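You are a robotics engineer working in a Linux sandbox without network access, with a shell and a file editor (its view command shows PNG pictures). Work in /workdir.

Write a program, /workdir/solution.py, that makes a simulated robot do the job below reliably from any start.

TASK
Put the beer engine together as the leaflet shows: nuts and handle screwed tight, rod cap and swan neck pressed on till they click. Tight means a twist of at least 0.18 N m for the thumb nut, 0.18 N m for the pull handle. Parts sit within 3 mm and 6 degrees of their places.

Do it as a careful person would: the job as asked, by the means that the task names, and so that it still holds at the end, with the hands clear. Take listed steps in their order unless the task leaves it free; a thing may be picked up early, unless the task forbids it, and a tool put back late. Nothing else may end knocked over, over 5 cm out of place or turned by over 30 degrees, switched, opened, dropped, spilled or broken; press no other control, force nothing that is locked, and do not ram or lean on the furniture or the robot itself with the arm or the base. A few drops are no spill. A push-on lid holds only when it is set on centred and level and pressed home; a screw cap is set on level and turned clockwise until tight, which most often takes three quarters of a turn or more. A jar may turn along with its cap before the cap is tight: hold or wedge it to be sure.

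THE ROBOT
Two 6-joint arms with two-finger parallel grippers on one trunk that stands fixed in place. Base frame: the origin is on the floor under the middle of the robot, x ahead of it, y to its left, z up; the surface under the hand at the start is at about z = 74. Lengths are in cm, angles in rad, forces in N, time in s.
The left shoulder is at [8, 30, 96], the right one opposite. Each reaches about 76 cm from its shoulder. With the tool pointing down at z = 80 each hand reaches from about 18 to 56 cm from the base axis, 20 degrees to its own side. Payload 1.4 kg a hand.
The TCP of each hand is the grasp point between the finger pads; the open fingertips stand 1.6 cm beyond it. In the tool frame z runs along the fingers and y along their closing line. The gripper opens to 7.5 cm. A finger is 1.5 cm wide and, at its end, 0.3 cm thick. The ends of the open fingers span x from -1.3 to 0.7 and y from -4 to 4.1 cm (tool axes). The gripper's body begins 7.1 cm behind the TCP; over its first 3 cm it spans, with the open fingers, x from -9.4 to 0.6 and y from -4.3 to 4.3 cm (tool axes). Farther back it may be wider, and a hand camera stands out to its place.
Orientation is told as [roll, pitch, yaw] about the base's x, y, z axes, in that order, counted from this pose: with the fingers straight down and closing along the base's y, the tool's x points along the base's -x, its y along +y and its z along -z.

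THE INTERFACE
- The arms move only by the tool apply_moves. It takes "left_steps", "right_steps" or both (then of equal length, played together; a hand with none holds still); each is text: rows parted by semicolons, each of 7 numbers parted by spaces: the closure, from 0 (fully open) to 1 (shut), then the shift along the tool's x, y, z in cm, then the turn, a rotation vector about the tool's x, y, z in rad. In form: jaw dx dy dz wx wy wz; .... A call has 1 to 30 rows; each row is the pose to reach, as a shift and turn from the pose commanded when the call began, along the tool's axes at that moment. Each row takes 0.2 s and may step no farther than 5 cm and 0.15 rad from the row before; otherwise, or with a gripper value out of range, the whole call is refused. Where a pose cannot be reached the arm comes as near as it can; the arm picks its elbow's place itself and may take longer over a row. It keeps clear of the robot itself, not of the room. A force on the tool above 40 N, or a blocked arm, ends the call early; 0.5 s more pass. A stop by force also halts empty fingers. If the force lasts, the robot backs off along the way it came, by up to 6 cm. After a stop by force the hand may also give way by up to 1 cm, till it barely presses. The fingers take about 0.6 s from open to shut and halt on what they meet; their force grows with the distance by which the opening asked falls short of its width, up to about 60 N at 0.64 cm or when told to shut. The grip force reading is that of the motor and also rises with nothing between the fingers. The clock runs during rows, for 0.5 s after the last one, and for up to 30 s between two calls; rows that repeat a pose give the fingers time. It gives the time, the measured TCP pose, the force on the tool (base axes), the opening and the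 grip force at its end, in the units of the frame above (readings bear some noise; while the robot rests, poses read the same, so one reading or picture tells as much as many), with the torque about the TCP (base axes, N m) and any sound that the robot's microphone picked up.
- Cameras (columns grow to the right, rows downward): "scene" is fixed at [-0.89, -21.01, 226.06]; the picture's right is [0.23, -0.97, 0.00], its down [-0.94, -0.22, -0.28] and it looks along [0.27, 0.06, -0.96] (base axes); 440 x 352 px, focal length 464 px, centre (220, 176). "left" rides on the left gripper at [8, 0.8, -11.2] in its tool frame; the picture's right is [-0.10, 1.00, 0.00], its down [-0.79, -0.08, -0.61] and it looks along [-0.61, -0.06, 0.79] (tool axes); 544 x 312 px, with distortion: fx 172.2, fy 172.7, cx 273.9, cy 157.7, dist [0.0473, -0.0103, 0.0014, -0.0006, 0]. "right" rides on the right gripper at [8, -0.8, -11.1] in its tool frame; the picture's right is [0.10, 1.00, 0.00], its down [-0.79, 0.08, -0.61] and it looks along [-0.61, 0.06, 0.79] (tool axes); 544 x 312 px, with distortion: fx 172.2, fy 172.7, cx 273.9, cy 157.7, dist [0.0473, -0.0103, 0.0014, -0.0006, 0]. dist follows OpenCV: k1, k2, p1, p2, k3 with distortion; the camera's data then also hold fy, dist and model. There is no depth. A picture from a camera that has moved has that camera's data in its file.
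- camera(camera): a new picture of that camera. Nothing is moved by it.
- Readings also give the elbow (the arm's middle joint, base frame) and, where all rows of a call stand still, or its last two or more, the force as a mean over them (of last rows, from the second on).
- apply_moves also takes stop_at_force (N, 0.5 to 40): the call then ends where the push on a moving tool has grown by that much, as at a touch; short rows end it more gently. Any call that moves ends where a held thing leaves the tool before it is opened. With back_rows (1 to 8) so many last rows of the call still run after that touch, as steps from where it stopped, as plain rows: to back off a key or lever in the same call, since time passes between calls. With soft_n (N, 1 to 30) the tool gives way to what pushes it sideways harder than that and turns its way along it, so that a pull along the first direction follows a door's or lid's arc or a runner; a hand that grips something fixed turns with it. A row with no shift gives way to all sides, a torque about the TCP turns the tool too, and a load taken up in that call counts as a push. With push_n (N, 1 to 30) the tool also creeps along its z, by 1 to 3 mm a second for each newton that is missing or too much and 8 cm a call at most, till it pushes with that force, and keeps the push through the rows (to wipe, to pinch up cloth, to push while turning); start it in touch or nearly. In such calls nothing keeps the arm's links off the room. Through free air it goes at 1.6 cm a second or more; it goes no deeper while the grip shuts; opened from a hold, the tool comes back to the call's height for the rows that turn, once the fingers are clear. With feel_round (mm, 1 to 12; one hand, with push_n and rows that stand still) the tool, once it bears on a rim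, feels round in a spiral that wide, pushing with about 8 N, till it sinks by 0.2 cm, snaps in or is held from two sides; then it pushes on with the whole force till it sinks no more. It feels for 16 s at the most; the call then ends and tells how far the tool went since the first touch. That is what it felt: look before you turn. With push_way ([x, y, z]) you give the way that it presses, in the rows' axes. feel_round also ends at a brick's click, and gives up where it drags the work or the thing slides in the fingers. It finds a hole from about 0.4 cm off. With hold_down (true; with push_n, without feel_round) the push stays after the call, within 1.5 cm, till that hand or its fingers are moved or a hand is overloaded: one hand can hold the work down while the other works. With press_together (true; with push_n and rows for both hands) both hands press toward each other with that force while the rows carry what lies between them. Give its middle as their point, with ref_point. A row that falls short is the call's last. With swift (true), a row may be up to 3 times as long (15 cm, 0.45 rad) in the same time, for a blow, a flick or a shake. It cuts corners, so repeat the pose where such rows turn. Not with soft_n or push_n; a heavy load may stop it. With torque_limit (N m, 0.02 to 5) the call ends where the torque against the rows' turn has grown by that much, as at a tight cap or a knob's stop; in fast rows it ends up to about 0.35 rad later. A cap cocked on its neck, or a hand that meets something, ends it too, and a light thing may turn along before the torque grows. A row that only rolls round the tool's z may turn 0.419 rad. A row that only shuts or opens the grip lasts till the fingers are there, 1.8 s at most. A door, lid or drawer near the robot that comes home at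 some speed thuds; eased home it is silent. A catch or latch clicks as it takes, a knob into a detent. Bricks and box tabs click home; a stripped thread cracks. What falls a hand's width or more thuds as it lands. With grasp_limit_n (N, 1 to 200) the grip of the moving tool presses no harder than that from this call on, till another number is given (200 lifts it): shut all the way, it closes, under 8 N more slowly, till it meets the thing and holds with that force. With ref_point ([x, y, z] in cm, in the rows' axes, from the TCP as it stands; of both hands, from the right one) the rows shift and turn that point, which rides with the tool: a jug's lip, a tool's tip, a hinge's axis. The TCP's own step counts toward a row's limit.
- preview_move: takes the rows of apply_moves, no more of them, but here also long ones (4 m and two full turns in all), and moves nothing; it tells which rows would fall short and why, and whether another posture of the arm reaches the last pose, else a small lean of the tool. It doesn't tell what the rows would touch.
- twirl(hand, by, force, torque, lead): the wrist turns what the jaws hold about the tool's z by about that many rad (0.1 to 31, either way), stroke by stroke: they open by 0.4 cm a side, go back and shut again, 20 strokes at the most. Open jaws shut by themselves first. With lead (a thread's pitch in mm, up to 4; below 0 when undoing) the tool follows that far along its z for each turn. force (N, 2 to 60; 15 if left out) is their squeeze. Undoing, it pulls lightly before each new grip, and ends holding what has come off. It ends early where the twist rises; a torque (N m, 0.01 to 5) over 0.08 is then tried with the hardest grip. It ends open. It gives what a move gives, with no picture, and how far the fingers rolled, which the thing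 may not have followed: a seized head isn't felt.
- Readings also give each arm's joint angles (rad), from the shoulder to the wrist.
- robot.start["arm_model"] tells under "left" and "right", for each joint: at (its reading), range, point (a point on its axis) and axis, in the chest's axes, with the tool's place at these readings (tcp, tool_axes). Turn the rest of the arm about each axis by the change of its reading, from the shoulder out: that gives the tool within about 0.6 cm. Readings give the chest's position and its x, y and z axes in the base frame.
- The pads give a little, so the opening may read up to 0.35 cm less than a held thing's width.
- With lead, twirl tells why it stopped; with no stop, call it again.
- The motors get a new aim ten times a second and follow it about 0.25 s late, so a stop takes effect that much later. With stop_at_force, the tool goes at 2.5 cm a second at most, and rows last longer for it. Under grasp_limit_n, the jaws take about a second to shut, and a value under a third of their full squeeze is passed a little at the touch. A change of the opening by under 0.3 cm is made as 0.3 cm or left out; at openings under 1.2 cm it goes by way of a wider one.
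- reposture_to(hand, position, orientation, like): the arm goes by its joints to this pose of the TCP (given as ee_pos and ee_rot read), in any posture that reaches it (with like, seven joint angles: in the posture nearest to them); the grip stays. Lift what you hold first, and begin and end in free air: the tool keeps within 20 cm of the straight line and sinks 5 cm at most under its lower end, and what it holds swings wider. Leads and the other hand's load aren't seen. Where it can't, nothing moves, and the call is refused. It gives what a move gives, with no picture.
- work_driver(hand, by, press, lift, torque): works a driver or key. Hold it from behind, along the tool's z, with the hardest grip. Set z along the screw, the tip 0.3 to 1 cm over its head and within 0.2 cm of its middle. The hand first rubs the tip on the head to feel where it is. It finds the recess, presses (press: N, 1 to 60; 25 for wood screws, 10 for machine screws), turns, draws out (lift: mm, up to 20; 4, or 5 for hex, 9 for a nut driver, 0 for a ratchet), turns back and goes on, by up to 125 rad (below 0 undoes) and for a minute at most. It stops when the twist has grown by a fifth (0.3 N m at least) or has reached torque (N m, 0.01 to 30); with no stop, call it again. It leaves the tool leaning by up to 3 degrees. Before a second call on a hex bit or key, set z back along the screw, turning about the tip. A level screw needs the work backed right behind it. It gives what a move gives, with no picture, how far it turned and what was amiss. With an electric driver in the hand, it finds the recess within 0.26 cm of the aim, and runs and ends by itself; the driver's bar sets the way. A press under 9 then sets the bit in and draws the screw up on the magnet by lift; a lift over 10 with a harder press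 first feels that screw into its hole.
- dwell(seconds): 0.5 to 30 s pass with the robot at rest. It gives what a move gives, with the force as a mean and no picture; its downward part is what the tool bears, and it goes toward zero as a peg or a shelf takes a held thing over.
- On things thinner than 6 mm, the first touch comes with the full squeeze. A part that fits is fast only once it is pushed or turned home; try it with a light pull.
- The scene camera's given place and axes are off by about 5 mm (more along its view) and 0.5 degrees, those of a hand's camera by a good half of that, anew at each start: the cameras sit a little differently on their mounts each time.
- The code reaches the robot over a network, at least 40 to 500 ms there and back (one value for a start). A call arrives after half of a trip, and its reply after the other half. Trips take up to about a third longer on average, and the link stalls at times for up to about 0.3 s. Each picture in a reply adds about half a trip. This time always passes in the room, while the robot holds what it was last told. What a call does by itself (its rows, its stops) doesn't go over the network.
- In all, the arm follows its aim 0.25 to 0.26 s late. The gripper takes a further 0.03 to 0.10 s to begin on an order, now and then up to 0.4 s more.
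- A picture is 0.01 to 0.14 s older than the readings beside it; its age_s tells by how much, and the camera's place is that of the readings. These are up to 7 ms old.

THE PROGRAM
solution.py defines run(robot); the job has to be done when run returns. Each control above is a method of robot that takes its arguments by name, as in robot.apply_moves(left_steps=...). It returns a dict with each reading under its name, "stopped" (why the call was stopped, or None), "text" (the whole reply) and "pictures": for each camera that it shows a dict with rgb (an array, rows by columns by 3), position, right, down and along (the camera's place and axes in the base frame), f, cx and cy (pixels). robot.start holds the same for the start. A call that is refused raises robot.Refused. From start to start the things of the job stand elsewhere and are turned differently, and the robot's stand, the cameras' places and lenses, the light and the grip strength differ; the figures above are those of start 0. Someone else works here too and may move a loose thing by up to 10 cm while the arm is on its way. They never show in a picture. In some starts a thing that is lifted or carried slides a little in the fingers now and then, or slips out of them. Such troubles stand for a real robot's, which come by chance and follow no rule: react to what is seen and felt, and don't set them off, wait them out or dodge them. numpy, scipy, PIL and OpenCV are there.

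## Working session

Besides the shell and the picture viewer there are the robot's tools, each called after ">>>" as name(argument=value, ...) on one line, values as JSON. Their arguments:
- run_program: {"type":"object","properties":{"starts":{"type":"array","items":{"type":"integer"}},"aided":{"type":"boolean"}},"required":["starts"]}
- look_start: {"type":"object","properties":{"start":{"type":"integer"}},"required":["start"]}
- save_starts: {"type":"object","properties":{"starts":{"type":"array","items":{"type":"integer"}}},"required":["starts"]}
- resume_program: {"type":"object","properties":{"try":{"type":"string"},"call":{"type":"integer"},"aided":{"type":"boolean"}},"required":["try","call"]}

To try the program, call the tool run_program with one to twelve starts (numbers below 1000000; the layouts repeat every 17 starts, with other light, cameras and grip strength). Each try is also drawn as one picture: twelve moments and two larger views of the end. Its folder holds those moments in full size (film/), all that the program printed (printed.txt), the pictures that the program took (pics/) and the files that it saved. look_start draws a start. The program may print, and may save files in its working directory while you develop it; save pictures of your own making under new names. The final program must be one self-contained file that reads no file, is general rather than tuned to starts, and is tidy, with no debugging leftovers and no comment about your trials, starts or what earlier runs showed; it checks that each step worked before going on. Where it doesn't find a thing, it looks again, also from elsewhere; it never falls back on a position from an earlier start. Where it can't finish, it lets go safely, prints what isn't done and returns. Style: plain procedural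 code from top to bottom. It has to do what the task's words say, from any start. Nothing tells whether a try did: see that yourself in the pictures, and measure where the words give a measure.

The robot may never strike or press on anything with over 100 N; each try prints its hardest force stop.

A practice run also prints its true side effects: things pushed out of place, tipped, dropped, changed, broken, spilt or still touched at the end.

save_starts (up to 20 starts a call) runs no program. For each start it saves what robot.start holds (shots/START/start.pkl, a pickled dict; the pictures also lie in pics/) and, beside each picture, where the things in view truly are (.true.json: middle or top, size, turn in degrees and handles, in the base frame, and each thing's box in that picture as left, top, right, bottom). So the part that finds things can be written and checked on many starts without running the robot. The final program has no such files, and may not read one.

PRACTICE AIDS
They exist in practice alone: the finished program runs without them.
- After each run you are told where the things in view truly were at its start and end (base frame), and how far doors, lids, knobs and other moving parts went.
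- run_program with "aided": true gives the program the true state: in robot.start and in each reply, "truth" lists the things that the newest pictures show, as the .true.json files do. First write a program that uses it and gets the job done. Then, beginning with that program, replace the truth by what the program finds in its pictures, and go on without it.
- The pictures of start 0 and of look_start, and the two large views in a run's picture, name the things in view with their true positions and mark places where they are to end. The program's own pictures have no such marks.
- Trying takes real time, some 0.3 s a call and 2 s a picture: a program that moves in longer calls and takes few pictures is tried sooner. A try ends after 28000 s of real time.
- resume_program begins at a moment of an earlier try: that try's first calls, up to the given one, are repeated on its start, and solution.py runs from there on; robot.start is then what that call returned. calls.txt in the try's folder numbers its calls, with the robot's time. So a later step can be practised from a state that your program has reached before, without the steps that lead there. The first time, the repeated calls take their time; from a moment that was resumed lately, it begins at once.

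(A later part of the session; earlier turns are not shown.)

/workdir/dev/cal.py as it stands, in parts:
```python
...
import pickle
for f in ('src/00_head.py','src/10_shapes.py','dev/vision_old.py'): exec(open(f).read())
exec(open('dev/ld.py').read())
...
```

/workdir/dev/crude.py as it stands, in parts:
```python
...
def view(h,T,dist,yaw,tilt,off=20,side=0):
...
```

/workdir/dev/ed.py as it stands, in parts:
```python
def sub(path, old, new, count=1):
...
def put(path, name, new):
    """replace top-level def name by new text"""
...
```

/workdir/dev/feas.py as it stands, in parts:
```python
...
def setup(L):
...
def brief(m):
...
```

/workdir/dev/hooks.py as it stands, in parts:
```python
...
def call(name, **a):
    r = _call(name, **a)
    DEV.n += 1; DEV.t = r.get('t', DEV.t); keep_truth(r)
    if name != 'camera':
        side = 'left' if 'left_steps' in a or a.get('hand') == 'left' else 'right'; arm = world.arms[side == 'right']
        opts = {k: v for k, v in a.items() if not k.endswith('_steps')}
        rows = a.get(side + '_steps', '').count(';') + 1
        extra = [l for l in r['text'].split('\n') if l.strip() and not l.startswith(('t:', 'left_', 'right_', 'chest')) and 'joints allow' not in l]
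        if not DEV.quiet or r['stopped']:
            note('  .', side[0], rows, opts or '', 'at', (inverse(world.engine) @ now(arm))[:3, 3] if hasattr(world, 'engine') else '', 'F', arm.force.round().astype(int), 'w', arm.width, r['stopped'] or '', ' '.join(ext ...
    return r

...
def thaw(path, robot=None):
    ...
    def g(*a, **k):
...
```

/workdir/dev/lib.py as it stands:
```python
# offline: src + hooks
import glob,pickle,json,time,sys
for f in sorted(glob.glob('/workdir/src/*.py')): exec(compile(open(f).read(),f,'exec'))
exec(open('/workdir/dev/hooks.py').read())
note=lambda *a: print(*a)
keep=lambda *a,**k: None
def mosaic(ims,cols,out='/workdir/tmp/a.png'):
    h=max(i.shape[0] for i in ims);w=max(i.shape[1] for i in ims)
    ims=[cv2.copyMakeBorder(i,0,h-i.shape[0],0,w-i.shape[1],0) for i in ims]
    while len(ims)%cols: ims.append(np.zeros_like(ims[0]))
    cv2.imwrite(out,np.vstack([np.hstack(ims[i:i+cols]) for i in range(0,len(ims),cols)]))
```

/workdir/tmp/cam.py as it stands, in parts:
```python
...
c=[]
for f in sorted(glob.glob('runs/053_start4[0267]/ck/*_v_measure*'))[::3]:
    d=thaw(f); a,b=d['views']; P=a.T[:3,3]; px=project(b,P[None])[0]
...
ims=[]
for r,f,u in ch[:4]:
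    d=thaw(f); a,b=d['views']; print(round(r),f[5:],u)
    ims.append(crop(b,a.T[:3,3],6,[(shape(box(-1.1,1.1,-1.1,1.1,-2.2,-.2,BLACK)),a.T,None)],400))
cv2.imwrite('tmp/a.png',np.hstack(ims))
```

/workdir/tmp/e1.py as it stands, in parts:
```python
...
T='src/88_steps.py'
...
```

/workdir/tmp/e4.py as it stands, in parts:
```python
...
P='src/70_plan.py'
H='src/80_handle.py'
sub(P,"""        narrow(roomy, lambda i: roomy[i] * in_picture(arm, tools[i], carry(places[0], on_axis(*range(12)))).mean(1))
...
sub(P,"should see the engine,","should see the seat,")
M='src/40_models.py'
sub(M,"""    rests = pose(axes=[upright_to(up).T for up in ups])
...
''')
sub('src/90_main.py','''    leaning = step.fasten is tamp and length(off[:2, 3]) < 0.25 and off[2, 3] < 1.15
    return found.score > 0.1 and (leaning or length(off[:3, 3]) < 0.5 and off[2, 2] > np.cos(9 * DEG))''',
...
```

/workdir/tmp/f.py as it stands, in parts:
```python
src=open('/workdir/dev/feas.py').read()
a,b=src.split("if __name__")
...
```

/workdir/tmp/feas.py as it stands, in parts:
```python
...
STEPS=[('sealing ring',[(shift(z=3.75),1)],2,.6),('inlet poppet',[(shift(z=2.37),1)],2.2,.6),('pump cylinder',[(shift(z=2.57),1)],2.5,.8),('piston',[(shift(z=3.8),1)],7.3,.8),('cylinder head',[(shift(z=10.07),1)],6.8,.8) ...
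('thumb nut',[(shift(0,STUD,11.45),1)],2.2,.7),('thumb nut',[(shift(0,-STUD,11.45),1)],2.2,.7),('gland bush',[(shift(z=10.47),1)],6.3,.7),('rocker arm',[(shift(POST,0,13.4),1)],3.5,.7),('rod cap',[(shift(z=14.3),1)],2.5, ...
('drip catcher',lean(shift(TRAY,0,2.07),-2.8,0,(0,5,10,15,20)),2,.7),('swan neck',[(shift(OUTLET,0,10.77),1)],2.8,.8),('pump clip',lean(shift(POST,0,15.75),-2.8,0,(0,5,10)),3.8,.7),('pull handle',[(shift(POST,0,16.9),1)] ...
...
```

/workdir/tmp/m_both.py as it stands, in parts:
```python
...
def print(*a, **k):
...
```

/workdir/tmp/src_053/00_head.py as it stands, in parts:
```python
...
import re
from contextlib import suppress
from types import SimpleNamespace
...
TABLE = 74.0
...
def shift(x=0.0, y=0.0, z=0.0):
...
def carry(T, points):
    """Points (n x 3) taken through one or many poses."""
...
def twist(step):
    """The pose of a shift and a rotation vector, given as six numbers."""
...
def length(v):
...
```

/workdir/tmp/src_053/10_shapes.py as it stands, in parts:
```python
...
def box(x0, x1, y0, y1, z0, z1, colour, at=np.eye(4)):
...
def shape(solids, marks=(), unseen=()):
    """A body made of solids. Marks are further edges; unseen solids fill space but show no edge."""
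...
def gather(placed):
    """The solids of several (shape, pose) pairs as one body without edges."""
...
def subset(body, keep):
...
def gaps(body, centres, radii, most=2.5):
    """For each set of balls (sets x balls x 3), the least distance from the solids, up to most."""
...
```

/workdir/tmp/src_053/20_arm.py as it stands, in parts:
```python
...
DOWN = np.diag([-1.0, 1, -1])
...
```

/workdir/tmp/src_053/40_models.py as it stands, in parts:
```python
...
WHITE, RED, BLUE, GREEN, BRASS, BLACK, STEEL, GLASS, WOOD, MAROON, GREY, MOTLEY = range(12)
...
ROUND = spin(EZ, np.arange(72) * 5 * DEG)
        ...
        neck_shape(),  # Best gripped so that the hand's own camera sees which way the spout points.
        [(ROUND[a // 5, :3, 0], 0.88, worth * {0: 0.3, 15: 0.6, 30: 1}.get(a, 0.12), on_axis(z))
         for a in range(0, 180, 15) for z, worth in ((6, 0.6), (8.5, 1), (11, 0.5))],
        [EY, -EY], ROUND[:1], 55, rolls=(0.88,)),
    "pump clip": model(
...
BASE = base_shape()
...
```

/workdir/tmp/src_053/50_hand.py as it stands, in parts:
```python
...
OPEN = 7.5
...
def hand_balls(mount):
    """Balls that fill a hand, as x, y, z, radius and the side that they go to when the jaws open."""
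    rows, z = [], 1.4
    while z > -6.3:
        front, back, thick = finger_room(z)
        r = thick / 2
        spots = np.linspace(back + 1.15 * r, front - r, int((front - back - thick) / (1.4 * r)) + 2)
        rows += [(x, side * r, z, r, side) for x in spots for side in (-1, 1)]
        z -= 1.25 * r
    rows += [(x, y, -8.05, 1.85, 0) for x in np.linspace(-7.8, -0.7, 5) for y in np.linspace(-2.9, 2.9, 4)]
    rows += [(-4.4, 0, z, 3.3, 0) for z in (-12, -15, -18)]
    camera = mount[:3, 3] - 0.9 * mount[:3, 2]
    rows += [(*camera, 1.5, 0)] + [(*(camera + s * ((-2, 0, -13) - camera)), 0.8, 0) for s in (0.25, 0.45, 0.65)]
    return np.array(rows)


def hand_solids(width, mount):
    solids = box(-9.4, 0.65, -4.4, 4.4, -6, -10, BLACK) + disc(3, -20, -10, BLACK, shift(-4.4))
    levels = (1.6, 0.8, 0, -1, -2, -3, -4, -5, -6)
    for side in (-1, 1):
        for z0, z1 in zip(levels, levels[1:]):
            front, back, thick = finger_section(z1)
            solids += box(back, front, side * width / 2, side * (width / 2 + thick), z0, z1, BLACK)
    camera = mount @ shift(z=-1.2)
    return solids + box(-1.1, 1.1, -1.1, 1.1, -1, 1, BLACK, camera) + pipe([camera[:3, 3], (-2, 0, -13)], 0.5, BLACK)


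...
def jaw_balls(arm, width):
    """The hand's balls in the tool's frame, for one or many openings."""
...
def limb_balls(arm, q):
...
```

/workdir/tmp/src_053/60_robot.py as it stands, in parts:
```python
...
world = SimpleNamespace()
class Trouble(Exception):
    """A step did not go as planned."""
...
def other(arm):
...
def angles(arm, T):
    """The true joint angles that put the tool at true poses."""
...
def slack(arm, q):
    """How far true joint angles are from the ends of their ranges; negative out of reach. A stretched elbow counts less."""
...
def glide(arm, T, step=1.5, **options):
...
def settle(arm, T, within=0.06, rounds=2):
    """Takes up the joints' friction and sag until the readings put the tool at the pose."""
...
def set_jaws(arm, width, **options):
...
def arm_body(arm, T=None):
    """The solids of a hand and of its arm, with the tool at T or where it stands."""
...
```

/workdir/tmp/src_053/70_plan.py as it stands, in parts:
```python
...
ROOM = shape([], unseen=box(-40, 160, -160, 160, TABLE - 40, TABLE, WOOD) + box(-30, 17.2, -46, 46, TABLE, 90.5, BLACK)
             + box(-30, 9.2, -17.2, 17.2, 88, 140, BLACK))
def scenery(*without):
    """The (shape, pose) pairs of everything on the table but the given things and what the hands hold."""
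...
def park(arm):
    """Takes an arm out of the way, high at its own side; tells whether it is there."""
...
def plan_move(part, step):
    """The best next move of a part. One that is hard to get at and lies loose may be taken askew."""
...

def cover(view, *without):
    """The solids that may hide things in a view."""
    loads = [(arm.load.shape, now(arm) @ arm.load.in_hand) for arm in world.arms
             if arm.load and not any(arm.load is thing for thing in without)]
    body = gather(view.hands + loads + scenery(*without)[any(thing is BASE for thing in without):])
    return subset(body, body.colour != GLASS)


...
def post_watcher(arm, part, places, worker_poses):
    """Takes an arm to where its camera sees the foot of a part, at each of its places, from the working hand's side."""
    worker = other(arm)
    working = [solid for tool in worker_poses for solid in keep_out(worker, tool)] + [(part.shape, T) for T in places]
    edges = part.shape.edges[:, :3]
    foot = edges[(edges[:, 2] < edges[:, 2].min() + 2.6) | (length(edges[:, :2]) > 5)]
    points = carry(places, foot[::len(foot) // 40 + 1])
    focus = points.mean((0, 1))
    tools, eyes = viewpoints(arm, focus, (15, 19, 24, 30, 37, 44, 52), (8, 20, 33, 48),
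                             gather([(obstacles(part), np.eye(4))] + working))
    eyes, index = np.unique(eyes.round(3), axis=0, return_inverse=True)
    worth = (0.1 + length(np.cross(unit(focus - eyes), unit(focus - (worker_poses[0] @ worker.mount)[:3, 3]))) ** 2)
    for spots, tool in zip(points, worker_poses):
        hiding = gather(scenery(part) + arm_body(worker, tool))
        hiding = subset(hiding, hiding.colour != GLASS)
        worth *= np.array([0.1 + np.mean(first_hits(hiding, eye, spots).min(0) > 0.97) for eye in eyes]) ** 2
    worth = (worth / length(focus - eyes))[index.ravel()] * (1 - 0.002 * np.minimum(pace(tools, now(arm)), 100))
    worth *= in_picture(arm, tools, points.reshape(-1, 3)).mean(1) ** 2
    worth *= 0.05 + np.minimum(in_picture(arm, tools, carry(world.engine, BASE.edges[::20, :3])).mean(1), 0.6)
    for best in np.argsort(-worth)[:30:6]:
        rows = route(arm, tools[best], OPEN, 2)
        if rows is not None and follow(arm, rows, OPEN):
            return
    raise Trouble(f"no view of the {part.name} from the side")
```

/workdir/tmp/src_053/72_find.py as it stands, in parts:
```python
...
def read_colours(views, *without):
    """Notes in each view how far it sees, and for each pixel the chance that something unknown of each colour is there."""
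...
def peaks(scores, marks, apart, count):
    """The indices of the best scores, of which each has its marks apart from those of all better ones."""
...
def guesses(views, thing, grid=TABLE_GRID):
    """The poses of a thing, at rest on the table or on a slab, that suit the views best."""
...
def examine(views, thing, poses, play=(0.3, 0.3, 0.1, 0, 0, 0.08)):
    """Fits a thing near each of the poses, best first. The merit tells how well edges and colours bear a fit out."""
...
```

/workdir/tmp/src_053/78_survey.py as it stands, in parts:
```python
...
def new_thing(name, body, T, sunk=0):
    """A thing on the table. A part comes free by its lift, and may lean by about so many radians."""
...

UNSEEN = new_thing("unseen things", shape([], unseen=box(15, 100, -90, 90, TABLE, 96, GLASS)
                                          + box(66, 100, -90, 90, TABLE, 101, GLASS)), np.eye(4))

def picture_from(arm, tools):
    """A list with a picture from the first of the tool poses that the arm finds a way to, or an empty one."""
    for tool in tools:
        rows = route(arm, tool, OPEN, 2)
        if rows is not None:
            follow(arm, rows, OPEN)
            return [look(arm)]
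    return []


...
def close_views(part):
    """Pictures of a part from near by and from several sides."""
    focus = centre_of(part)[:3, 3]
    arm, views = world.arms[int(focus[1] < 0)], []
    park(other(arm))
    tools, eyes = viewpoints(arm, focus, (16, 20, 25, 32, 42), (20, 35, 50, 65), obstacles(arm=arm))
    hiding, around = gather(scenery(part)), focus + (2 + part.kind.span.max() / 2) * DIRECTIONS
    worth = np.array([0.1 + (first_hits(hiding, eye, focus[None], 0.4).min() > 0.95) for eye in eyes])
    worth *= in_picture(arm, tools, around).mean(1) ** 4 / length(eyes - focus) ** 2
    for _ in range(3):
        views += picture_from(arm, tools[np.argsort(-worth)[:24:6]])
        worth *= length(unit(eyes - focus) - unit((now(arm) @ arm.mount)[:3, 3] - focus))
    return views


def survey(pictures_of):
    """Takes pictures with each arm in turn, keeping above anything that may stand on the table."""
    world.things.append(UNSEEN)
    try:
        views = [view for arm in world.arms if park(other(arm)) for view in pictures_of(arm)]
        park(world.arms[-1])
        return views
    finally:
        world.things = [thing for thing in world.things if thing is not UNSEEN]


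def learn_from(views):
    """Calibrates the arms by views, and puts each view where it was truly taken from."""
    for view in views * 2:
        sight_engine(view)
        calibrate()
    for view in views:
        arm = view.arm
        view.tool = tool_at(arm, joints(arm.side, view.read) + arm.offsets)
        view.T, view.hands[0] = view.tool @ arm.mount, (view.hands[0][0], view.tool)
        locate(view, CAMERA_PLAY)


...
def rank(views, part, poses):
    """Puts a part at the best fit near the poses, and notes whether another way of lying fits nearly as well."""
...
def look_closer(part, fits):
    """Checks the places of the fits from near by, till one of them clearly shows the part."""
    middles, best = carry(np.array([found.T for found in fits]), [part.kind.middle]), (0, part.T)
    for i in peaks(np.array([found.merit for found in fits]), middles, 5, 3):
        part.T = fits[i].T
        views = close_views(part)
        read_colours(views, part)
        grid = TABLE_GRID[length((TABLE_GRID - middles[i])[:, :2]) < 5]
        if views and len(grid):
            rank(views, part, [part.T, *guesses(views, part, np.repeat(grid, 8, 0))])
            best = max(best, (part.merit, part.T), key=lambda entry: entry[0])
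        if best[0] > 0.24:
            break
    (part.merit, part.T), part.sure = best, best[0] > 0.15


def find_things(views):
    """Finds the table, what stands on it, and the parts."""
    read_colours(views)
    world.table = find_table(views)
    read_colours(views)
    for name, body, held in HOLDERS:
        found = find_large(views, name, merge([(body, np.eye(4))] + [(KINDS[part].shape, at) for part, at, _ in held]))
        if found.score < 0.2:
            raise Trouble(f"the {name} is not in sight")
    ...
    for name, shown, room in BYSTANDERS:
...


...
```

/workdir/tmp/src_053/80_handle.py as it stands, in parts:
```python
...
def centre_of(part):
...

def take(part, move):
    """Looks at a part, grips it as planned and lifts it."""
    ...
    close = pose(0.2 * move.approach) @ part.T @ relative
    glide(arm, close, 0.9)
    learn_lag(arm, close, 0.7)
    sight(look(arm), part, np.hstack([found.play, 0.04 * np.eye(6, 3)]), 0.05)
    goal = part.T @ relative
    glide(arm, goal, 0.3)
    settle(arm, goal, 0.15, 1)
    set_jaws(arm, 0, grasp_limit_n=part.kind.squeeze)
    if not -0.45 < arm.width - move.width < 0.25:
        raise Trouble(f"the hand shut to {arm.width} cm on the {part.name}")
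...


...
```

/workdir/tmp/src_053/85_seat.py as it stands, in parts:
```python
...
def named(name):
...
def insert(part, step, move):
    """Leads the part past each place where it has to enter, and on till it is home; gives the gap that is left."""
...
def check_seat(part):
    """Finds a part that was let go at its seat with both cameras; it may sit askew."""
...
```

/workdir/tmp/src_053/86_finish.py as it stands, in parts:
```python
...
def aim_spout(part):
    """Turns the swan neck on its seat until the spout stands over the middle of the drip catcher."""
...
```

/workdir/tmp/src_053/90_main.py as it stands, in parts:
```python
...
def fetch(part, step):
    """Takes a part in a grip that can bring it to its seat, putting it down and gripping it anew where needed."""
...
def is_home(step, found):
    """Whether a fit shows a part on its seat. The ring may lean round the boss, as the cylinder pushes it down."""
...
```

View /workdir/tmp/a.png

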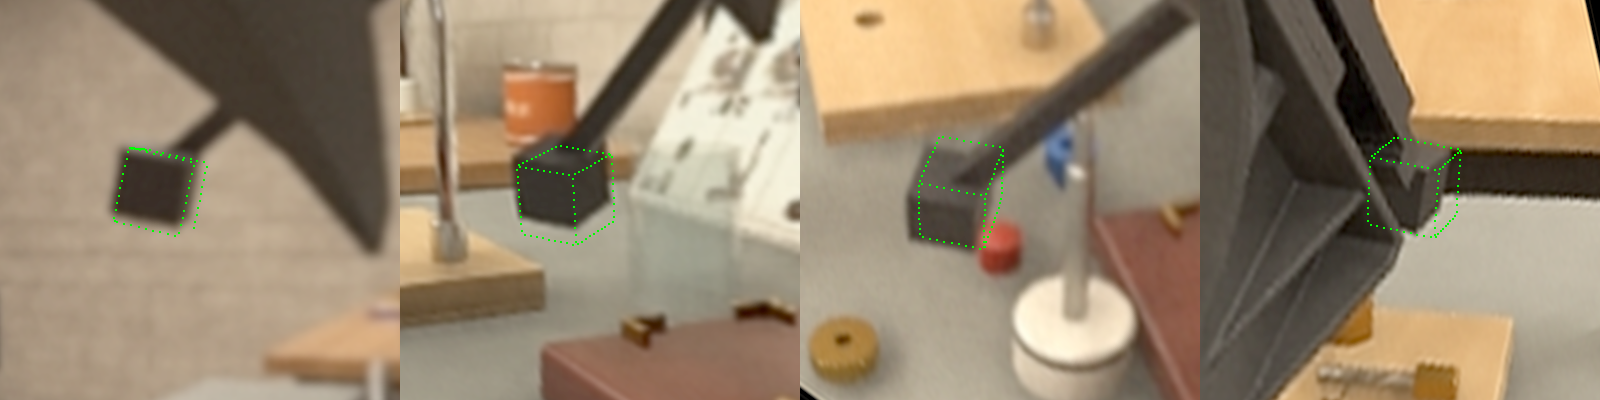

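```bash
cd /workdir && sed -i 's/\[(shape(box(-1.1,1.1,-1.1,1.1,-2.2,-.2,BLACK)),a.T,None)\]/[(shape(box(-1.1,1.1,-1.1,1.1,-2.4,-.2,BLACK)),a.tool@a.arm.told,None)]/; s/print(round(r),f\[5:\],u)/print(round(r),f[5:16],a.arm.told[:3,3],six(inverse(a.arm.told)@a.arm.mount))/; s/start4\[0267\]/start*/; s/ch\[:4\]/ch[:5]/; s/,6,\[/,4,[/; s/,400)/,300)/' tmp/cam.py; OMP_NUM_THREADS=1 python3 tmp/cam.py
```

```text
26 053_start51 [  7.98  -0.9  -11.1 ] [ 0.31  0.18 -0.69] [-0.1  0.2 -0. ]
26 053_start53 [  7.97   0.77 -11.17] [-0.14 -0.06  0.47] [-0.2 -0.2 -0.3]
30 053_start50 [  7.98  -0.88 -11.13] [-0.04 -0.32 -0.38] [-0.4 -0.1  0.3]
30 053_start46 [  7.98   0.76 -11.19] [ 0.09 -0.16  0.1 ] [ 0.1 -0.1 -0.2]
32 053_start35 [  7.99   0.76 -11.2 ] [ 0.21 -0.05  0.19] [-0.2 -0.3 -0.2]
```

View /workdir/tmp/a.png

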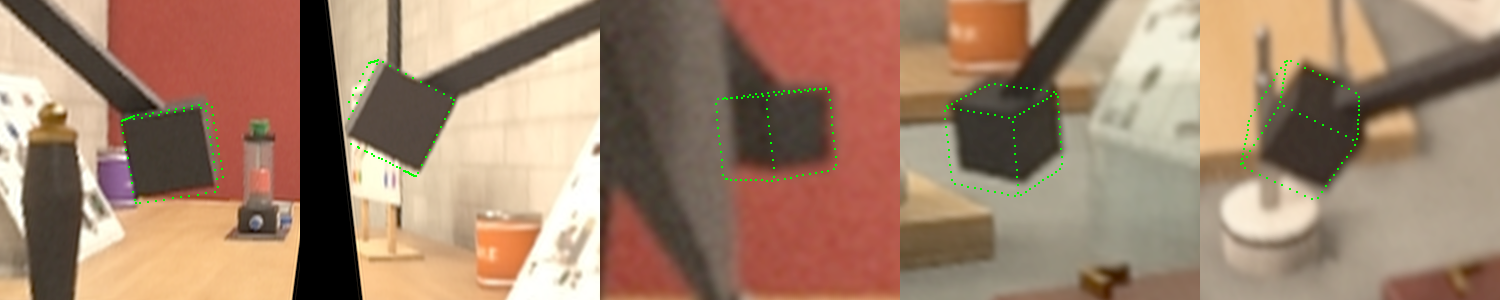

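```bash
cd /workdir && grep -n "balls *=\|hand_balls\|hand_solids" src/*.py dev/*.py | cut -c1-170; cat dev/feas.py
```

```text
src/50_hand.py:29:def hand_balls(mount):
src/50_hand.py:45:def hand_solids(width, mount):
src/60_robot.py:25:                           base=np.eye(4), stand=np.eye(4), balls=hand_balls(told))
src/60_robot.py:170:    return [(shape([], unseen=hand_solids(arm.width, arm.mount)), T), (shape([], unseen=limbs), np.eye(4))]
src/70_plan.py:41:        balls = part_balls(load.shape)
src/75_calibrate.py:16:    arm.balls = hand_balls(arm.mount)
dev/hooks.py:108:        a.balls = hand_balls(a.mount)
# feas.py layouts(comma|all) steps(comma|all)
exec(open('/workdir/dev/lib.py').read())
note=lambda *a: None
def setup(L):
    s=pickle.load(open(f'/workdir/shots/{L}/start.pkl','rb'))
    world.arms=[new_arm(side,s) for side in ('left','right')]
    world.engine=pose((*BOSS[L],74))@spin(EZ,-90*DEG)
    tr={}
    for c in ('scene','left','right'):
        d=json.load(open(f'/workdir/shots/{L}/pics/000_{c}.true.json')); d=d['things'] if isinstance(d,dict) else d
        for t in d: tr[t['name'],tuple(t['centre'])]=t
    world.things=things_of(list(tr.values()))
def brief(m):
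    T=inverse(world.engine)@m.place@m.G
    return f"{m.arm.side[0]}{m.score:.2f}t{np.degrees(np.arccos(np.clip(-T[2,2],-1,1))):.0f}"+(f"a{np.degrees(np.arctan2(-T[0,2],T[1,2])):.0f}w{m.width}" if VERB else '')
if __name__=='__main__':
  Ls=range(17) if sys.argv[1]=='all' else map(int,sys.argv[1].split(',')); Ks=range(15) if sys.argv[2]=='all' else list(map(int,sys.argv[2].split(','))); VERB=len(Ks)<6
  for L in Ls:
    setup(L); out=[]; t0=time.time()
    for k,step in enumerate(STEPS):
        part=[t for t in world.things if t.name==step.name and not t.placed][0]
        if k in Ks:
            txt=[]
            try:
                for n in range(4):
                    m=plan_move(part,step); txt.append(brief(m))
                    if m.final: break
                    part.T=m.place; part.lift=2.5*EZ
            except Trouble: txt.append('NONE')
            out.append(f'{k}:'+'>'.join(txt))
        part.placed=True; part.T=world.engine@step.seat
    print(L,' '.join(out),f'{time.time()-t0:.0f}s',flush=True)
  import resource; print('rss',resource.getrusage(0).ru_maxrss//1000)
```

```bash
cd /workdir && cat > tmp/e.py <<'E'
exec(open('dev/ed.py').read())
sub('src/40_models.py','[(ROUND[a // 5, :3, 0], 0.88,','[(ROUND[a // 5, :3, 0], 0.82,')
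sub('src/40_models.py','rolls=(0.88,)','rolls=(0.82,)')
sub('src/50_hand.py','''    camera = mount[:3, 3] - 0.9 * mount[:3, 2]
    rows += [(*camera, 1.5, 0)] + [(*(camera + s * ((-2, 0, -13) - camera)), 0.8, 0) for s in (0.25, 0.45, 0.65)]
''','''    housing = carry(mount @ shift(z=-1.3), 1.3 * np.array(list(np.ndindex(2, 2, 2))) - 0.65)
    rows += [(*spot, 0.65, 0) for spot in housing]
    rows += [(*spot, 0.8, 0) for spot in np.linspace(housing.mean(0), (-2, 0, -13), 7)[1:5]]
''')
sub('src/50_hand.py','''    camera = mount @ shift(z=-1.2)
    return solids + box(-1.1, 1.1, -1.1, 1.1, -1, 1, BLACK, camera)''','''    camera = mount @ shift(z=-1.3)
    return solids + box(-1.1, 1.1, -1.1, 1.1, -1.1, 1.1, BLACK, camera)''')
sub('src/60_robot.py','hand_solids(arm.width, arm.mount)','hand_solids(arm.width, arm.told)')
sub('src/75_calibrate.py','    arm.balls = hand_balls(arm.mount)\n','')
sub('dev/hooks.py','hand_balls(a.mount)','hand_balls(a.told)')
sub('src/00_head.py','import suppress','import contextmanager, suppress')
sub('src/80_handle.py','''def take(part, move):''','''def close_in(arm, part, T, step):
    """Glides the open hand toward a part. It has to meet nothing, though a touch is borne the more grips have failed."""
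    glide(arm, T, step)
    if length(arm.force * (0.6, 0.6, 1)) > 7 + 3 * len(part.failures):
        raise Trouble(f"the hand met something on its way to the {part.name}")


def take(part, move):''')
sub('src/80_handle.py','    glide(arm, close, 0.9)\n','    close_in(arm, part, close, 0.9)\n')
sub('src/80_handle.py','''    glide(arm, goal, 0.3)
    settle(arm, goal, 0.15, 1)
    set_jaws(arm, 0, grasp_limit_n=part.kind.squeeze)
''','''    close_in(arm, part, goal, 0.3)
    settle(arm, goal, 0.15, 1)
    for squeeze in (6, part.kind.squeeze):
        set_jaws(arm, 0, grasp_limit_n=squeeze)
''')
sub('src/70_plan.py','''def cover(view, *without):''','''def opaque(placed):
    """The solids of (shape, pose) pairs that cannot be seen through."""
    body = gather(placed)
    return subset(body, body.colour != GLASS)


def cover(view, *without):''')
sub('src/70_plan.py','''    body = gather(view.hands + loads + scenery(*without)[any(thing is BASE for thing in without):])
    return subset(body, body.colour != GLASS)
''','''    return opaque(view.hands + loads + scenery(*without)[any(thing is BASE for thing in without):])
''')
sub('src/70_plan.py','''        hiding = gather(scenery(part) + arm_body(worker, tool))
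        hiding = subset(hiding, hiding.colour != GLASS)
''','''        hiding = opaque(scenery(part) + arm_body(worker, tool))
''')
s=open('src/78_survey.py').read(); a=s.index('UNSEEN ='); b=s.index('def picture_from')
open('src/78_survey.py','w').write(s[:a]+'''@contextmanager
def keeping_above(near, far):
    """Keeps all moves above what may stand unseen on the table, up to these heights on its near and its far part."""
    room = shape([], unseen=box(15, 100, -90, 90, -1, near, GLASS) + box(66, 100, -90, 90, -1, far, GLASS))
    world.things.insert(0, new_thing("unseen things", room, shift(z=TABLE)))
    try:
        yield
    finally:
        world.things.pop(0)


'''+s[b:])
sub('src/78_survey.py','hiding, around = gather(scenery(part))','hiding, around = opaque(scenery(part))')
put('src/78_survey.py','survey','''
def survey(pictures_of):
    """Takes pictures with each arm in turn, keeping above anything that may stand on the table."""
    with keeping_above(22, 27):
        views = [view for arm in world.arms if park(other(arm)) for view in pictures_of(arm)]
        park(world.arms[-1])
    return views
''')
sub('src/78_survey.py','''(0, part.T)
    for i in peaks(''','''(0, part.T)
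    height = part.kind.span.max() + 1 if len(fits) > 1 else 0
    for i in peaks(''')
sub('src/78_survey.py','''        views = close_views(part)
        read_colours(views, part)
        grid''','''        with keeping_above(height, height):
            views = close_views(part)
        read_colours(views, part)
        grid''')
sub('src/78_survey.py','''def find_things(views):''','''def find_moved(views, part):
    """Finds anew the other loose parts that no longer show where they were."""
    for thing in world.things:
        if thing.merit and not thing.placed and thing is not part and examine(views, thing, [thing.T])[0].score < 0.55 * thing.merit:
            last = thing.T
            read_colours(views, thing)
            rank(views, thing, [last, *guesses(views, thing)])
            thing.T = thing.T if thing.sure else last


def find_things(views):''')
sub('src/90_main.py','''        learn_from(views)
        read_colours(views, part)
''','''        learn_from(views)
        read_colours(views)
        find_moved(views, part)
        read_colours(views, part)
''')
E
python3 tmp/e.py; cat > tmp/fm.py <<'E'
exec(open("/workdir/dev/lib.py").read())
for run in sorted(glob.glob('runs/053_*')):
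  for f in sorted(glob.glob(run+'/ck/*resurvey*'))[:1]:
    d=thaw(f); views,part=d['views'],d['part']; t0=time.time(); old=[(t,t.T,t.merit) for t in world.things]
    read_colours(views)
    r=[f"{examine(views,t,[t.T])[0].score/t.merit:.1f}" for t in world.things if t.merit and not t.placed]
    find_moved(views,part)
    print(f[5:25],part.name,' '.join(r),[(t.name,centre_of(t)[:3,3],t.sure,round(t.merit,2)) for t,T,m in old if m!=t.merit],round(time.time()-t0),flush=True)
E
(OMP_NUM_THREADS=1 python3 tmp/fm.py > tmp/o1.txt 2>&1; OMP_NUM_THREADS=1 python3 dev/feas.py 11,12,13,14,15,16 all >> tmp/o1.txt 2>&1) & OMP_NUM_THREADS=1 timeout 560 python3 dev/feas.py 9,0,1,2,3,4,5,6,7,8,10 all; wait; cat tmp/o1.txt
```

```text
9 0:r0.04t62 1:l0.59t55 2:l1.06t55 3:r0.64t55 4:r0.53t20>l1.03t50 5:r0.14t55 6:r0.83t50 7:r0.44t45 8:r0.55t0>r1.04t45 9:r0.53t50 10:r0.84t79 11:l0.44t56 12:l0.63t80 13:r0.27t70 14:r0.67t65 18s
0 0:r0.25t53 1:l0.59t55 2:l1.04t70 3:r1.04t45 4:r0.53t20>r1.05t50 5:r0.47t35 6:r0.84t45 7:l0.29t55 8:r1.05t45 9:r0.85t30 10:r0.85t64 11:l0.82t55 12:r0.51t55 13:r0.61t50 14:r0.90t50 14s
1 0:l0.11t51 1:l0.74t50 2:l1.04t25 3:l1.07t40 4:l1.06t50 5:l0.74t25 6:l0.83t20 7:l0.63t20 8:r0.56t0>l1.05t45 9:l0.88t25 10:r0.29t71 11:l1.06t10 12:l0.74t55 13:r0.54t20>r1.04t65 14:r0.67t65 22s
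2 0:l0.33t51 1:l0.75t50 2:l1.07t55 3:l1.06t40 4:l0.91t25 5:l0.46t35 6:l0.85t45 7:l0.67t20 8:r0.53t40>l1.02t30 9:l0.86t20 10:r0.30t71 11:l1.05t40 12:l0.72t55 13:r0.53t10>r1.04t65 14:l0.84t50 21s
3 0:l0.30t50 1:l0.67t55 2:l1.05t60 3:l0.83t40 4:r0.54t20>l1.04t50 5:l0.24t55 6:l0.83t50 7:l0.55t40 8:r0.50t30>r0.97t55 9:l0.64t40 10:r0.83t82 11:l0.40t42 12:l0.65t60 13:r0.20t60 14:r0.55t70 15s
4 0:l0.33t50 1:l0.74t55 2:l1.06t55 3:l1.01t40 4:l0.96t40 5:l0.26t50 6:l0.83t45 7:l0.62t40 8:r0.51t40 9:l0.83t40 10:r0.85t75 11:l0.80t40 12:l0.74t55 13:r0.21t45>r0.91t70 14:r0.72t60 14s
5 0:l0.09t60 1:l0.60t55 2:l1.06t60 3:l0.60t70 4:r0.68t45 5:r0.20t55 6:r0.83t50 7:r0.49t45 8:r0.55t50>r1.06t45 9:r0.58t50 10:r0.30t79 11:l0.49t56 12:l0.62t80 13:r0.42t70 14:r0.67t65 15s
6 0:l0.27t50 1:l0.74t55 2:l1.07t45 3:l1.04t40 4:r0.55t20>l1.05t50 5:l0.32t40 6:l0.84t45 7:l0.61t40 8:r1.02t50 9:l0.84t40 10:r0.29t75 11:l0.84t25 12:l0.80t55 13:r0.38t30 14:r0.66t65 16s
7 0:r0.13t57 1:l0.75t50 2:r1.06t70 3:r1.04t45 4:l1.04t50 5:r0.29t50 6:r0.82t45 7:l0.62t40 8:r1.03t40 9:r0.85t40 10:r0.29t71 11:l0.95t50 12:l0.65t65 13:r0.89t60 14:r0.82t50 18s
8 0:r0.02t50>l0.15t42 1:l0.74t50 2:l1.07t50 3:l1.04t40 4:r0.52t50 5:l0.28t50 6:l0.83t45 7:l0.62t40 8:r0.53t10>r1.02t50 9:l0.84t40 10:r0.22t56 11:l0.65t45 12:l0.78t55 13:l0.79t70 14:r0.61t70 17s
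10 0:l0.33t50 1:l0.74t50 2:l1.07t65 3:l1.05t40 4:l0.54t50>r1.04t50 5:l0.28t50 6:r0.83t45 7:l0.04t50>l0.49t55 8:r0.40t60>l0.99t55 9:l0.83t40 10:r0.85t71 11:l0.91t55 12:l0.82t55 13:r1.02t60 14:r0.74t60 19s
rss 329
053_start35/ck/0803_ swan neck 1.1 1.2 [] 3
053_start38/ck/0877_ swan neck 1.5 1.6 [] 3
053_start39/ck/0855_ swan neck 1.8 1.0 [] 3
053_start40/ck/0729_ rod cap 0.9 1.3 0.9 [] 3
053_start42/ck/0922_ swan neck 1.7 1.1 [] 3
053_start43/ck/0446_ thumb nut 1.0 1.1 1.2 0.6 0.7 1.2 [] 4
053_start46/ck/0572_ gland bush 1.1 1.0 0.9 1.0 0.8 [] 4
053_start47/ck/0655_ rocker arm 1.0 0.1 1.0 0.9 [('pump clip', array([ 33.95, -32.7 ,  78.13]), np.True_, np.float64(0.42))] 10
053_start49/ck/0955_ pivot pin 1.1 1.0 1.2 [] 3
053_start50/ck/0706_ rocker arm 0.9 0.9 1.0 1.0 [] 4
053_start51/ck/0820_ swan neck 1.5 1.0 [] 3
053_start53/ck/0841_ swan neck 1.3 1.0 [] 3
11 0:r0.25t53 1:l0.05t40>r0.49t65 2:l1.04t55 3:r1.05t45 4:r0.95t40 5:r0.48t35 6:r0.84t45 7:r0.63t35 8:r0.56t25>r1.06t45 9:r0.86t40 10:r0.85t64 11:l0.92t55 12:r0.42t60 13:r0.26t55>r0.59t40 14:r0.91t45 31s
12 0:l0.13t55 1:l0.72t45 2:l1.06t65 3:l1.06t40 4:r1.03t50 5:l0.28t50 6:r0.83t45 7:l0.62t35 8:r0.94t35 9:l0.85t40 10:r0.29t71 11:l1.04t30 12:l0.82t55 13:r1.04t65 14:r0.81t55 12s
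13 0:l0.30t55 1:l0.75t50 2:l1.05t55 3:l1.06t45 4:l1.02t50 5:l0.32t40 6:r0.70t50 7:l0.63t35 8:r0.60t45 9:l0.86t40 10:r0.30t71 11:l0.90t45 12:l0.82t55 13:r0.51t30 14:r0.68t60 16s
14 0:l0.33t50 1:l0.70t55 2:l1.06t45 3:l0.92t40 4:r0.50t50>l1.05t50 5:l0.25t50 6:l0.84t45 7:l0.62t40 8:r0.52t10>l1.00t55 9:l0.73t40 10:r0.84t82 11:l0.43t41 12:l0.63t60 13:r0.12t70>l0.37t70 14:r0.55t70 22s
15 0:r0.21t56 1:l0.18t60 2:l1.00t65 3:r0.98t40 4:r1.01t50 5:r0.29t50 6:r0.83t45 7:l0.25t55>r0.62t40 8:r0.56t25>r1.06t45 9:r0.82t40 10:r0.84t71 11:l0.32t52 12:r0.44t55 13:r0.20t60 14:r0.73t60 13s
16 0:r0.23t56 1:l0.15t60 2:r1.06t70 3:r1.01t40 4:r0.53t20>r1.02t50 5:r0.29t50 6:r0.83t45 7:r0.62t40 8:r0.55t0>r1.04t45 9:r0.84t40 10:r0.84t71 11:l0.31t56 12:r0.51t55 13:r0.11t20>r0.20t60 14:r0.73t60 25s
rss 359
```

```bash
cd /workdir && cat > tmp/tk.py <<'E'
__name__='x'
exec(open('/workdir/dev/feas.py').read())
def limits(m,part,T,w):
    arm=m.arm; q=angles(arm,T[None]); out=[]
    for name,b,P in [('room',ROOM,np.eye(4)),('base',BASE,world.engine)]+[(t.name,t.shape,t.T) for t in world.things if t is not part]:
        body=gather([(b,P)]); g=gaps(body,carry(T,jaw_balls(arm,w))[:,None],arm.balls[:,3:4],5); g2=gaps(body,*limb_balls(arm,q),5)[0]
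        if g.min()<.33: out.append(f"{name} {g.min():.2f}@{arm.balls[g.argmin(),[0,2]].round(1)}")
        if g2<.4: out.append(f'{name} limb {g2:.2f}')
    s=slack(arm,q)[0]
    return out+[f'slack {s:.2f}']*int(s<.08)
for L in map(int,sys.argv[1].split(',')):
    setup(L)
    if L==9: world.things=world.things[::-1]
    for k,step in enumerate(STEPS):
        part=[t for t in world.things if t.name==step.name and not t.placed][0]
        m=plan_move(part,step); o=limits(m,part,m.take,min(m.width+1.4,OPEN))
        if o: print(L,k,brief(m),re.sub(' +',' ',' '.join(o)),flush=True)
        part.placed=True; part.T=world.engine@step.seat
E
sed -i 's/^def brief/VERB=0\ndef brief/' dev/feas.py
(OMP_NUM_THREADS=1 python3 tmp/tk.py 9,10,11,12,13,14,15,16 > tmp/o1.txt 2>&1) & OMP_NUM_THREADS=1 python3 tmp/tk.py 0,1,2,3,4,5,6,7,8; wait; cat tmp/o1.txt
```

```text
1 0 l0.11t51 peg board 0.17@[0.3 1.4]
1 10 r0.29t71 peg board 0.14@[0.3 1.4]
2 10 r0.30t71 peg board 0.14@[0.3 1.4]
5 0 l0.09t60 peg board 0.29@[0.3 1.2]
5 10 r0.30t79 peg board 0.14@[0.3 1.4]
6 10 r0.29t75 peg board 0.14@[0.3 1.4]
7 10 r0.29t71 peg board 0.14@[0.3 1.4]
8 10 r0.22t56 peg board 0.18@[0.3 1.4]
10 7 l0.04t50 room 0.29@[-7.3 -5.1]
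12 10 r0.29t71 peg board 0.14@[0.3 1.4]
13 10 r0.30t71 peg board 0.14@[0.3 1.4]
```

```bash
cd /workdir && python3 tmp/cl.py '053_start43/ck/0409_v_sight*' | head -4; cat > tmp/p43.py <<'E'
sys_argv=None
src=open('/workdir/tmp/tk.py').read().split('for L in map')[0].replace('<.33','<.9').replace('s<.08','s<.3'); exec(src)
d=thaw('runs/053_start43/ck/0403_before_6.pkl'); part=[t for t in world.things if t.name=='thumb nut' and not t.placed][0]
m=plan_move(part,STEPS[6]); print(brief(m),m.final,m.G[:3,3],limits(m,part,m.take,4),(m.take@m.arm.told)[:3,3])
E
python3 tmp/p43.py
```

```text
053_start43/ck/0409_v_sight* cam [ 61.66 -26.17  77.01] tool [ 73.73 -20.3   77.  ] q [ 0.09  1.44  0.58  0.19  0.25 -0.18] slack 0.07821745705255186
   room 1.47 [  9.77  -0.39 -12.26   0.65   0.  ] limb 2.85
   peg board -0.47 [  9.77  -0.39 -12.26   0.65   0.  ] limb 5.0
   thumb nut 0.58 [0.33 0.19 1.4  0.19 1.  ] limb 5.0
r0.11t55 False [-1.    0.    2.18] ['room 0.49@[  9.8 -12.3]', 'peg board 0.53@[  8.8 -13.1]', 'slack 0.02'] [ 62.19 -27.19  75.93]
```

```bash
cd /workdir && cat > dev/fake.py <<'E'
# smoke-test robot: goes where it is told, shows a stale picture.  fake(ckpt) -> dict
exec(open("/workdir/dev/lib.py").read())
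snap=keep=lambda *a,**k: None
note=lambda *a: print(*a) if not str(a[0]).startswith('  .') else None
class Fake:
    class Refused(Exception): pass
    def __init__(s,pic): s.pic=pic; s.T={a.side:a.aim for a in world.arms}; s.w={a.side:a.width for a in world.arms}; s.least=0
    def apply_moves(s,**k):
        for side in s.T:
            if side+'_steps' in k:
                r=np.array(k[side+'_steps'].split(';')[-1].split(),float); s.T[side]=s.T[side]@twist(r[1:]); s.w[side]=max(7.5*(1-r[0]),s.least)
        out=dict(stopped=None,text='',t=0)
        for side,T in s.T.items():
            out.update({side+'_ee_pos':T[:3,3],side+'_ee_rot':Rotation.from_matrix(T[:3,:3]@DOWN.T).as_euler('xyz'),side+'_width':s.w[side],side+'_force':[0,0,0],side+'_torque':[0,0,0],side+'_finger_force':0})
        return out
    def camera(s,camera):
        C=s.T[camera]@world.arms[camera=='right'].told
        return dict(pictures={camera:dict(s.pic,position=C[:3,3],right=C[:3,0],down=C[:3,1],along=C[:3,2])})
def fake(pat):
    f=sorted(glob.glob('/workdir/runs/'+pat))[0]
    pic=thaw(sorted(glob.glob(os.path.dirname(f)+'/*_v_check*'))[-1])['views'][0].picture
    d=thaw(f); world.robot=Fake(pic); return d
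E
cat > tmp/t.py <<'E'
exec(open("/workdir/dev/fake.py").read())
for s in (45,48,22):
    fake(f'052_start{s}/ck/*before_13*'); part=named('swan neck')
    sa=spout_angle; vals=iter([.1,0])
    def spout_angle(p): sa(p); return next(vals)
    aim_spout(part); spout_angle=sa; print(is_home(STEPS[12],check_seat(part)))
fake('053_start46/ck/*before_12*'); part=named('swan neck')
look_closer(part,[SimpleNamespace(T=part.T,merit=1)]*2); print(len(world.things),world.things[0].name)
fake('053_start46/ck/*before_12*'); part=named('swan neck'); world.robot.least=.7; part.doubts=20
fetch(part,STEPS[12])
E
OMP_NUM_THREADS=1 python3 tmp/t.py 2>&1 | cut -c1-140; sed -i "s/'w', arm.width, r\['stopped'\]/'w', arm.width, *(['grip', r[side + '_finger_force']] * (rows == 1 and 'grasp_limit_n' in a and a['grasp_limit_n'] < 100 and DEV.n < 200)), r['stopped']/" dev/hooks.py
```

```text
SPOUT -6.0 [-4.58 -0.   10.74] z[-0.1 -0. ] yaw-6.0 3 3 est-true [ 0.58  0.01 -0.03] true tilt 0 yaw -85.0 (est -96) z [84.8, 101.3]
engine seen right None
SPOUT -6.0 [-4.58 -0.   10.74] z[-0.1 -0. ] yaw-6.0 3 3 est-true [ 0.58  0.01 -0.03] true tilt 0 yaw -85.0 (est -96) z [84.8, 101.3]
CHECK swan neck [-4.23 -0.19 10.95] z[-2.   0.8] yaw-6.4 scores [0.   0.09] est-true [ 0.54 -0.08  0.07] true tilt 0 yaw -85.0 (est -96) z [
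False
SPOUT 0.8 [-4.58  0.01 10.78] z[-0.1  0. ] yaw0.8 3 3 est-true [-0.18  0.15  0.01] true tilt 0 yaw -88.0 (est -89) z [84.8, 101.3]
engine seen left None
SPOUT 0.8 [-4.58  0.01 10.78] z[-0.1  0. ] yaw0.8 3 3 est-true [-0.18  0.15  0.01] true tilt 0 yaw -88.0 (est -89) z [84.8, 101.3]
CHECK swan neck [-4.56  0.03 10.82] z[-0.2 -0. ] yaw0.8 scores [0.03 0.  ] est-true [-0.18  0.15  0.04] true tilt 0 yaw -88.0 (est -89) z [8
False
SPOUT 1.7 [-4.57 -0.01 10.75] z[ 0. -0.] yaw1.7 3 3 est-true [ 0.13  0.19 -0.01] true tilt 0 yaw -89.0 (est -88) z [84.8, 101.3]
engine seen left None
SPOUT 1.7 [-4.57 -0.01 10.75] z[ 0. -0.] yaw1.7 3 3 est-true [ 0.13  0.19 -0.01] true tilt 0 yaw -89.0 (est -88) z [84.8, 101.3]
CHECK swan neck [-4.53  0.   10.78] z[-0.2 -0.1] yaw1.7 scores [0.04 0.  ] est-true [0.14 0.18 0.  ] true tilt 0 yaw -89.0 (est -88) z [84.8
False
19 parts block
PLAN swan neck left score 0.65 final True width 0.82 tilt 65 az 30 G [ 0.36 -0.62  8.61]
sight swan neck score 0.21 [204] x [ 0.6 -3.3 -0.6  0.4  0.1  1.2 -0.1] stand [-0.27  1.61  0.19] est-true [ 0.18 -0.69 -0.12] true tilt 3 y
sight swan neck score 0.10 [188] x [-0.6  0.2 -0.3  0.1 -0.  -0.1 -0.1  0.  -0.2 -0. ] stand [-0.08  1.68  0.25] est-true [ 0.1  -0.72 -0.12
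sight swan neck score 0.08 [170] x [ 0.1  0.  -0.1 -0.1 -0.1 -0.2  0.   0.1 -0.1 -0.   0.1 -0.2  0.2] stand [-0.1   1.67  0.27] est-true [ 0
```

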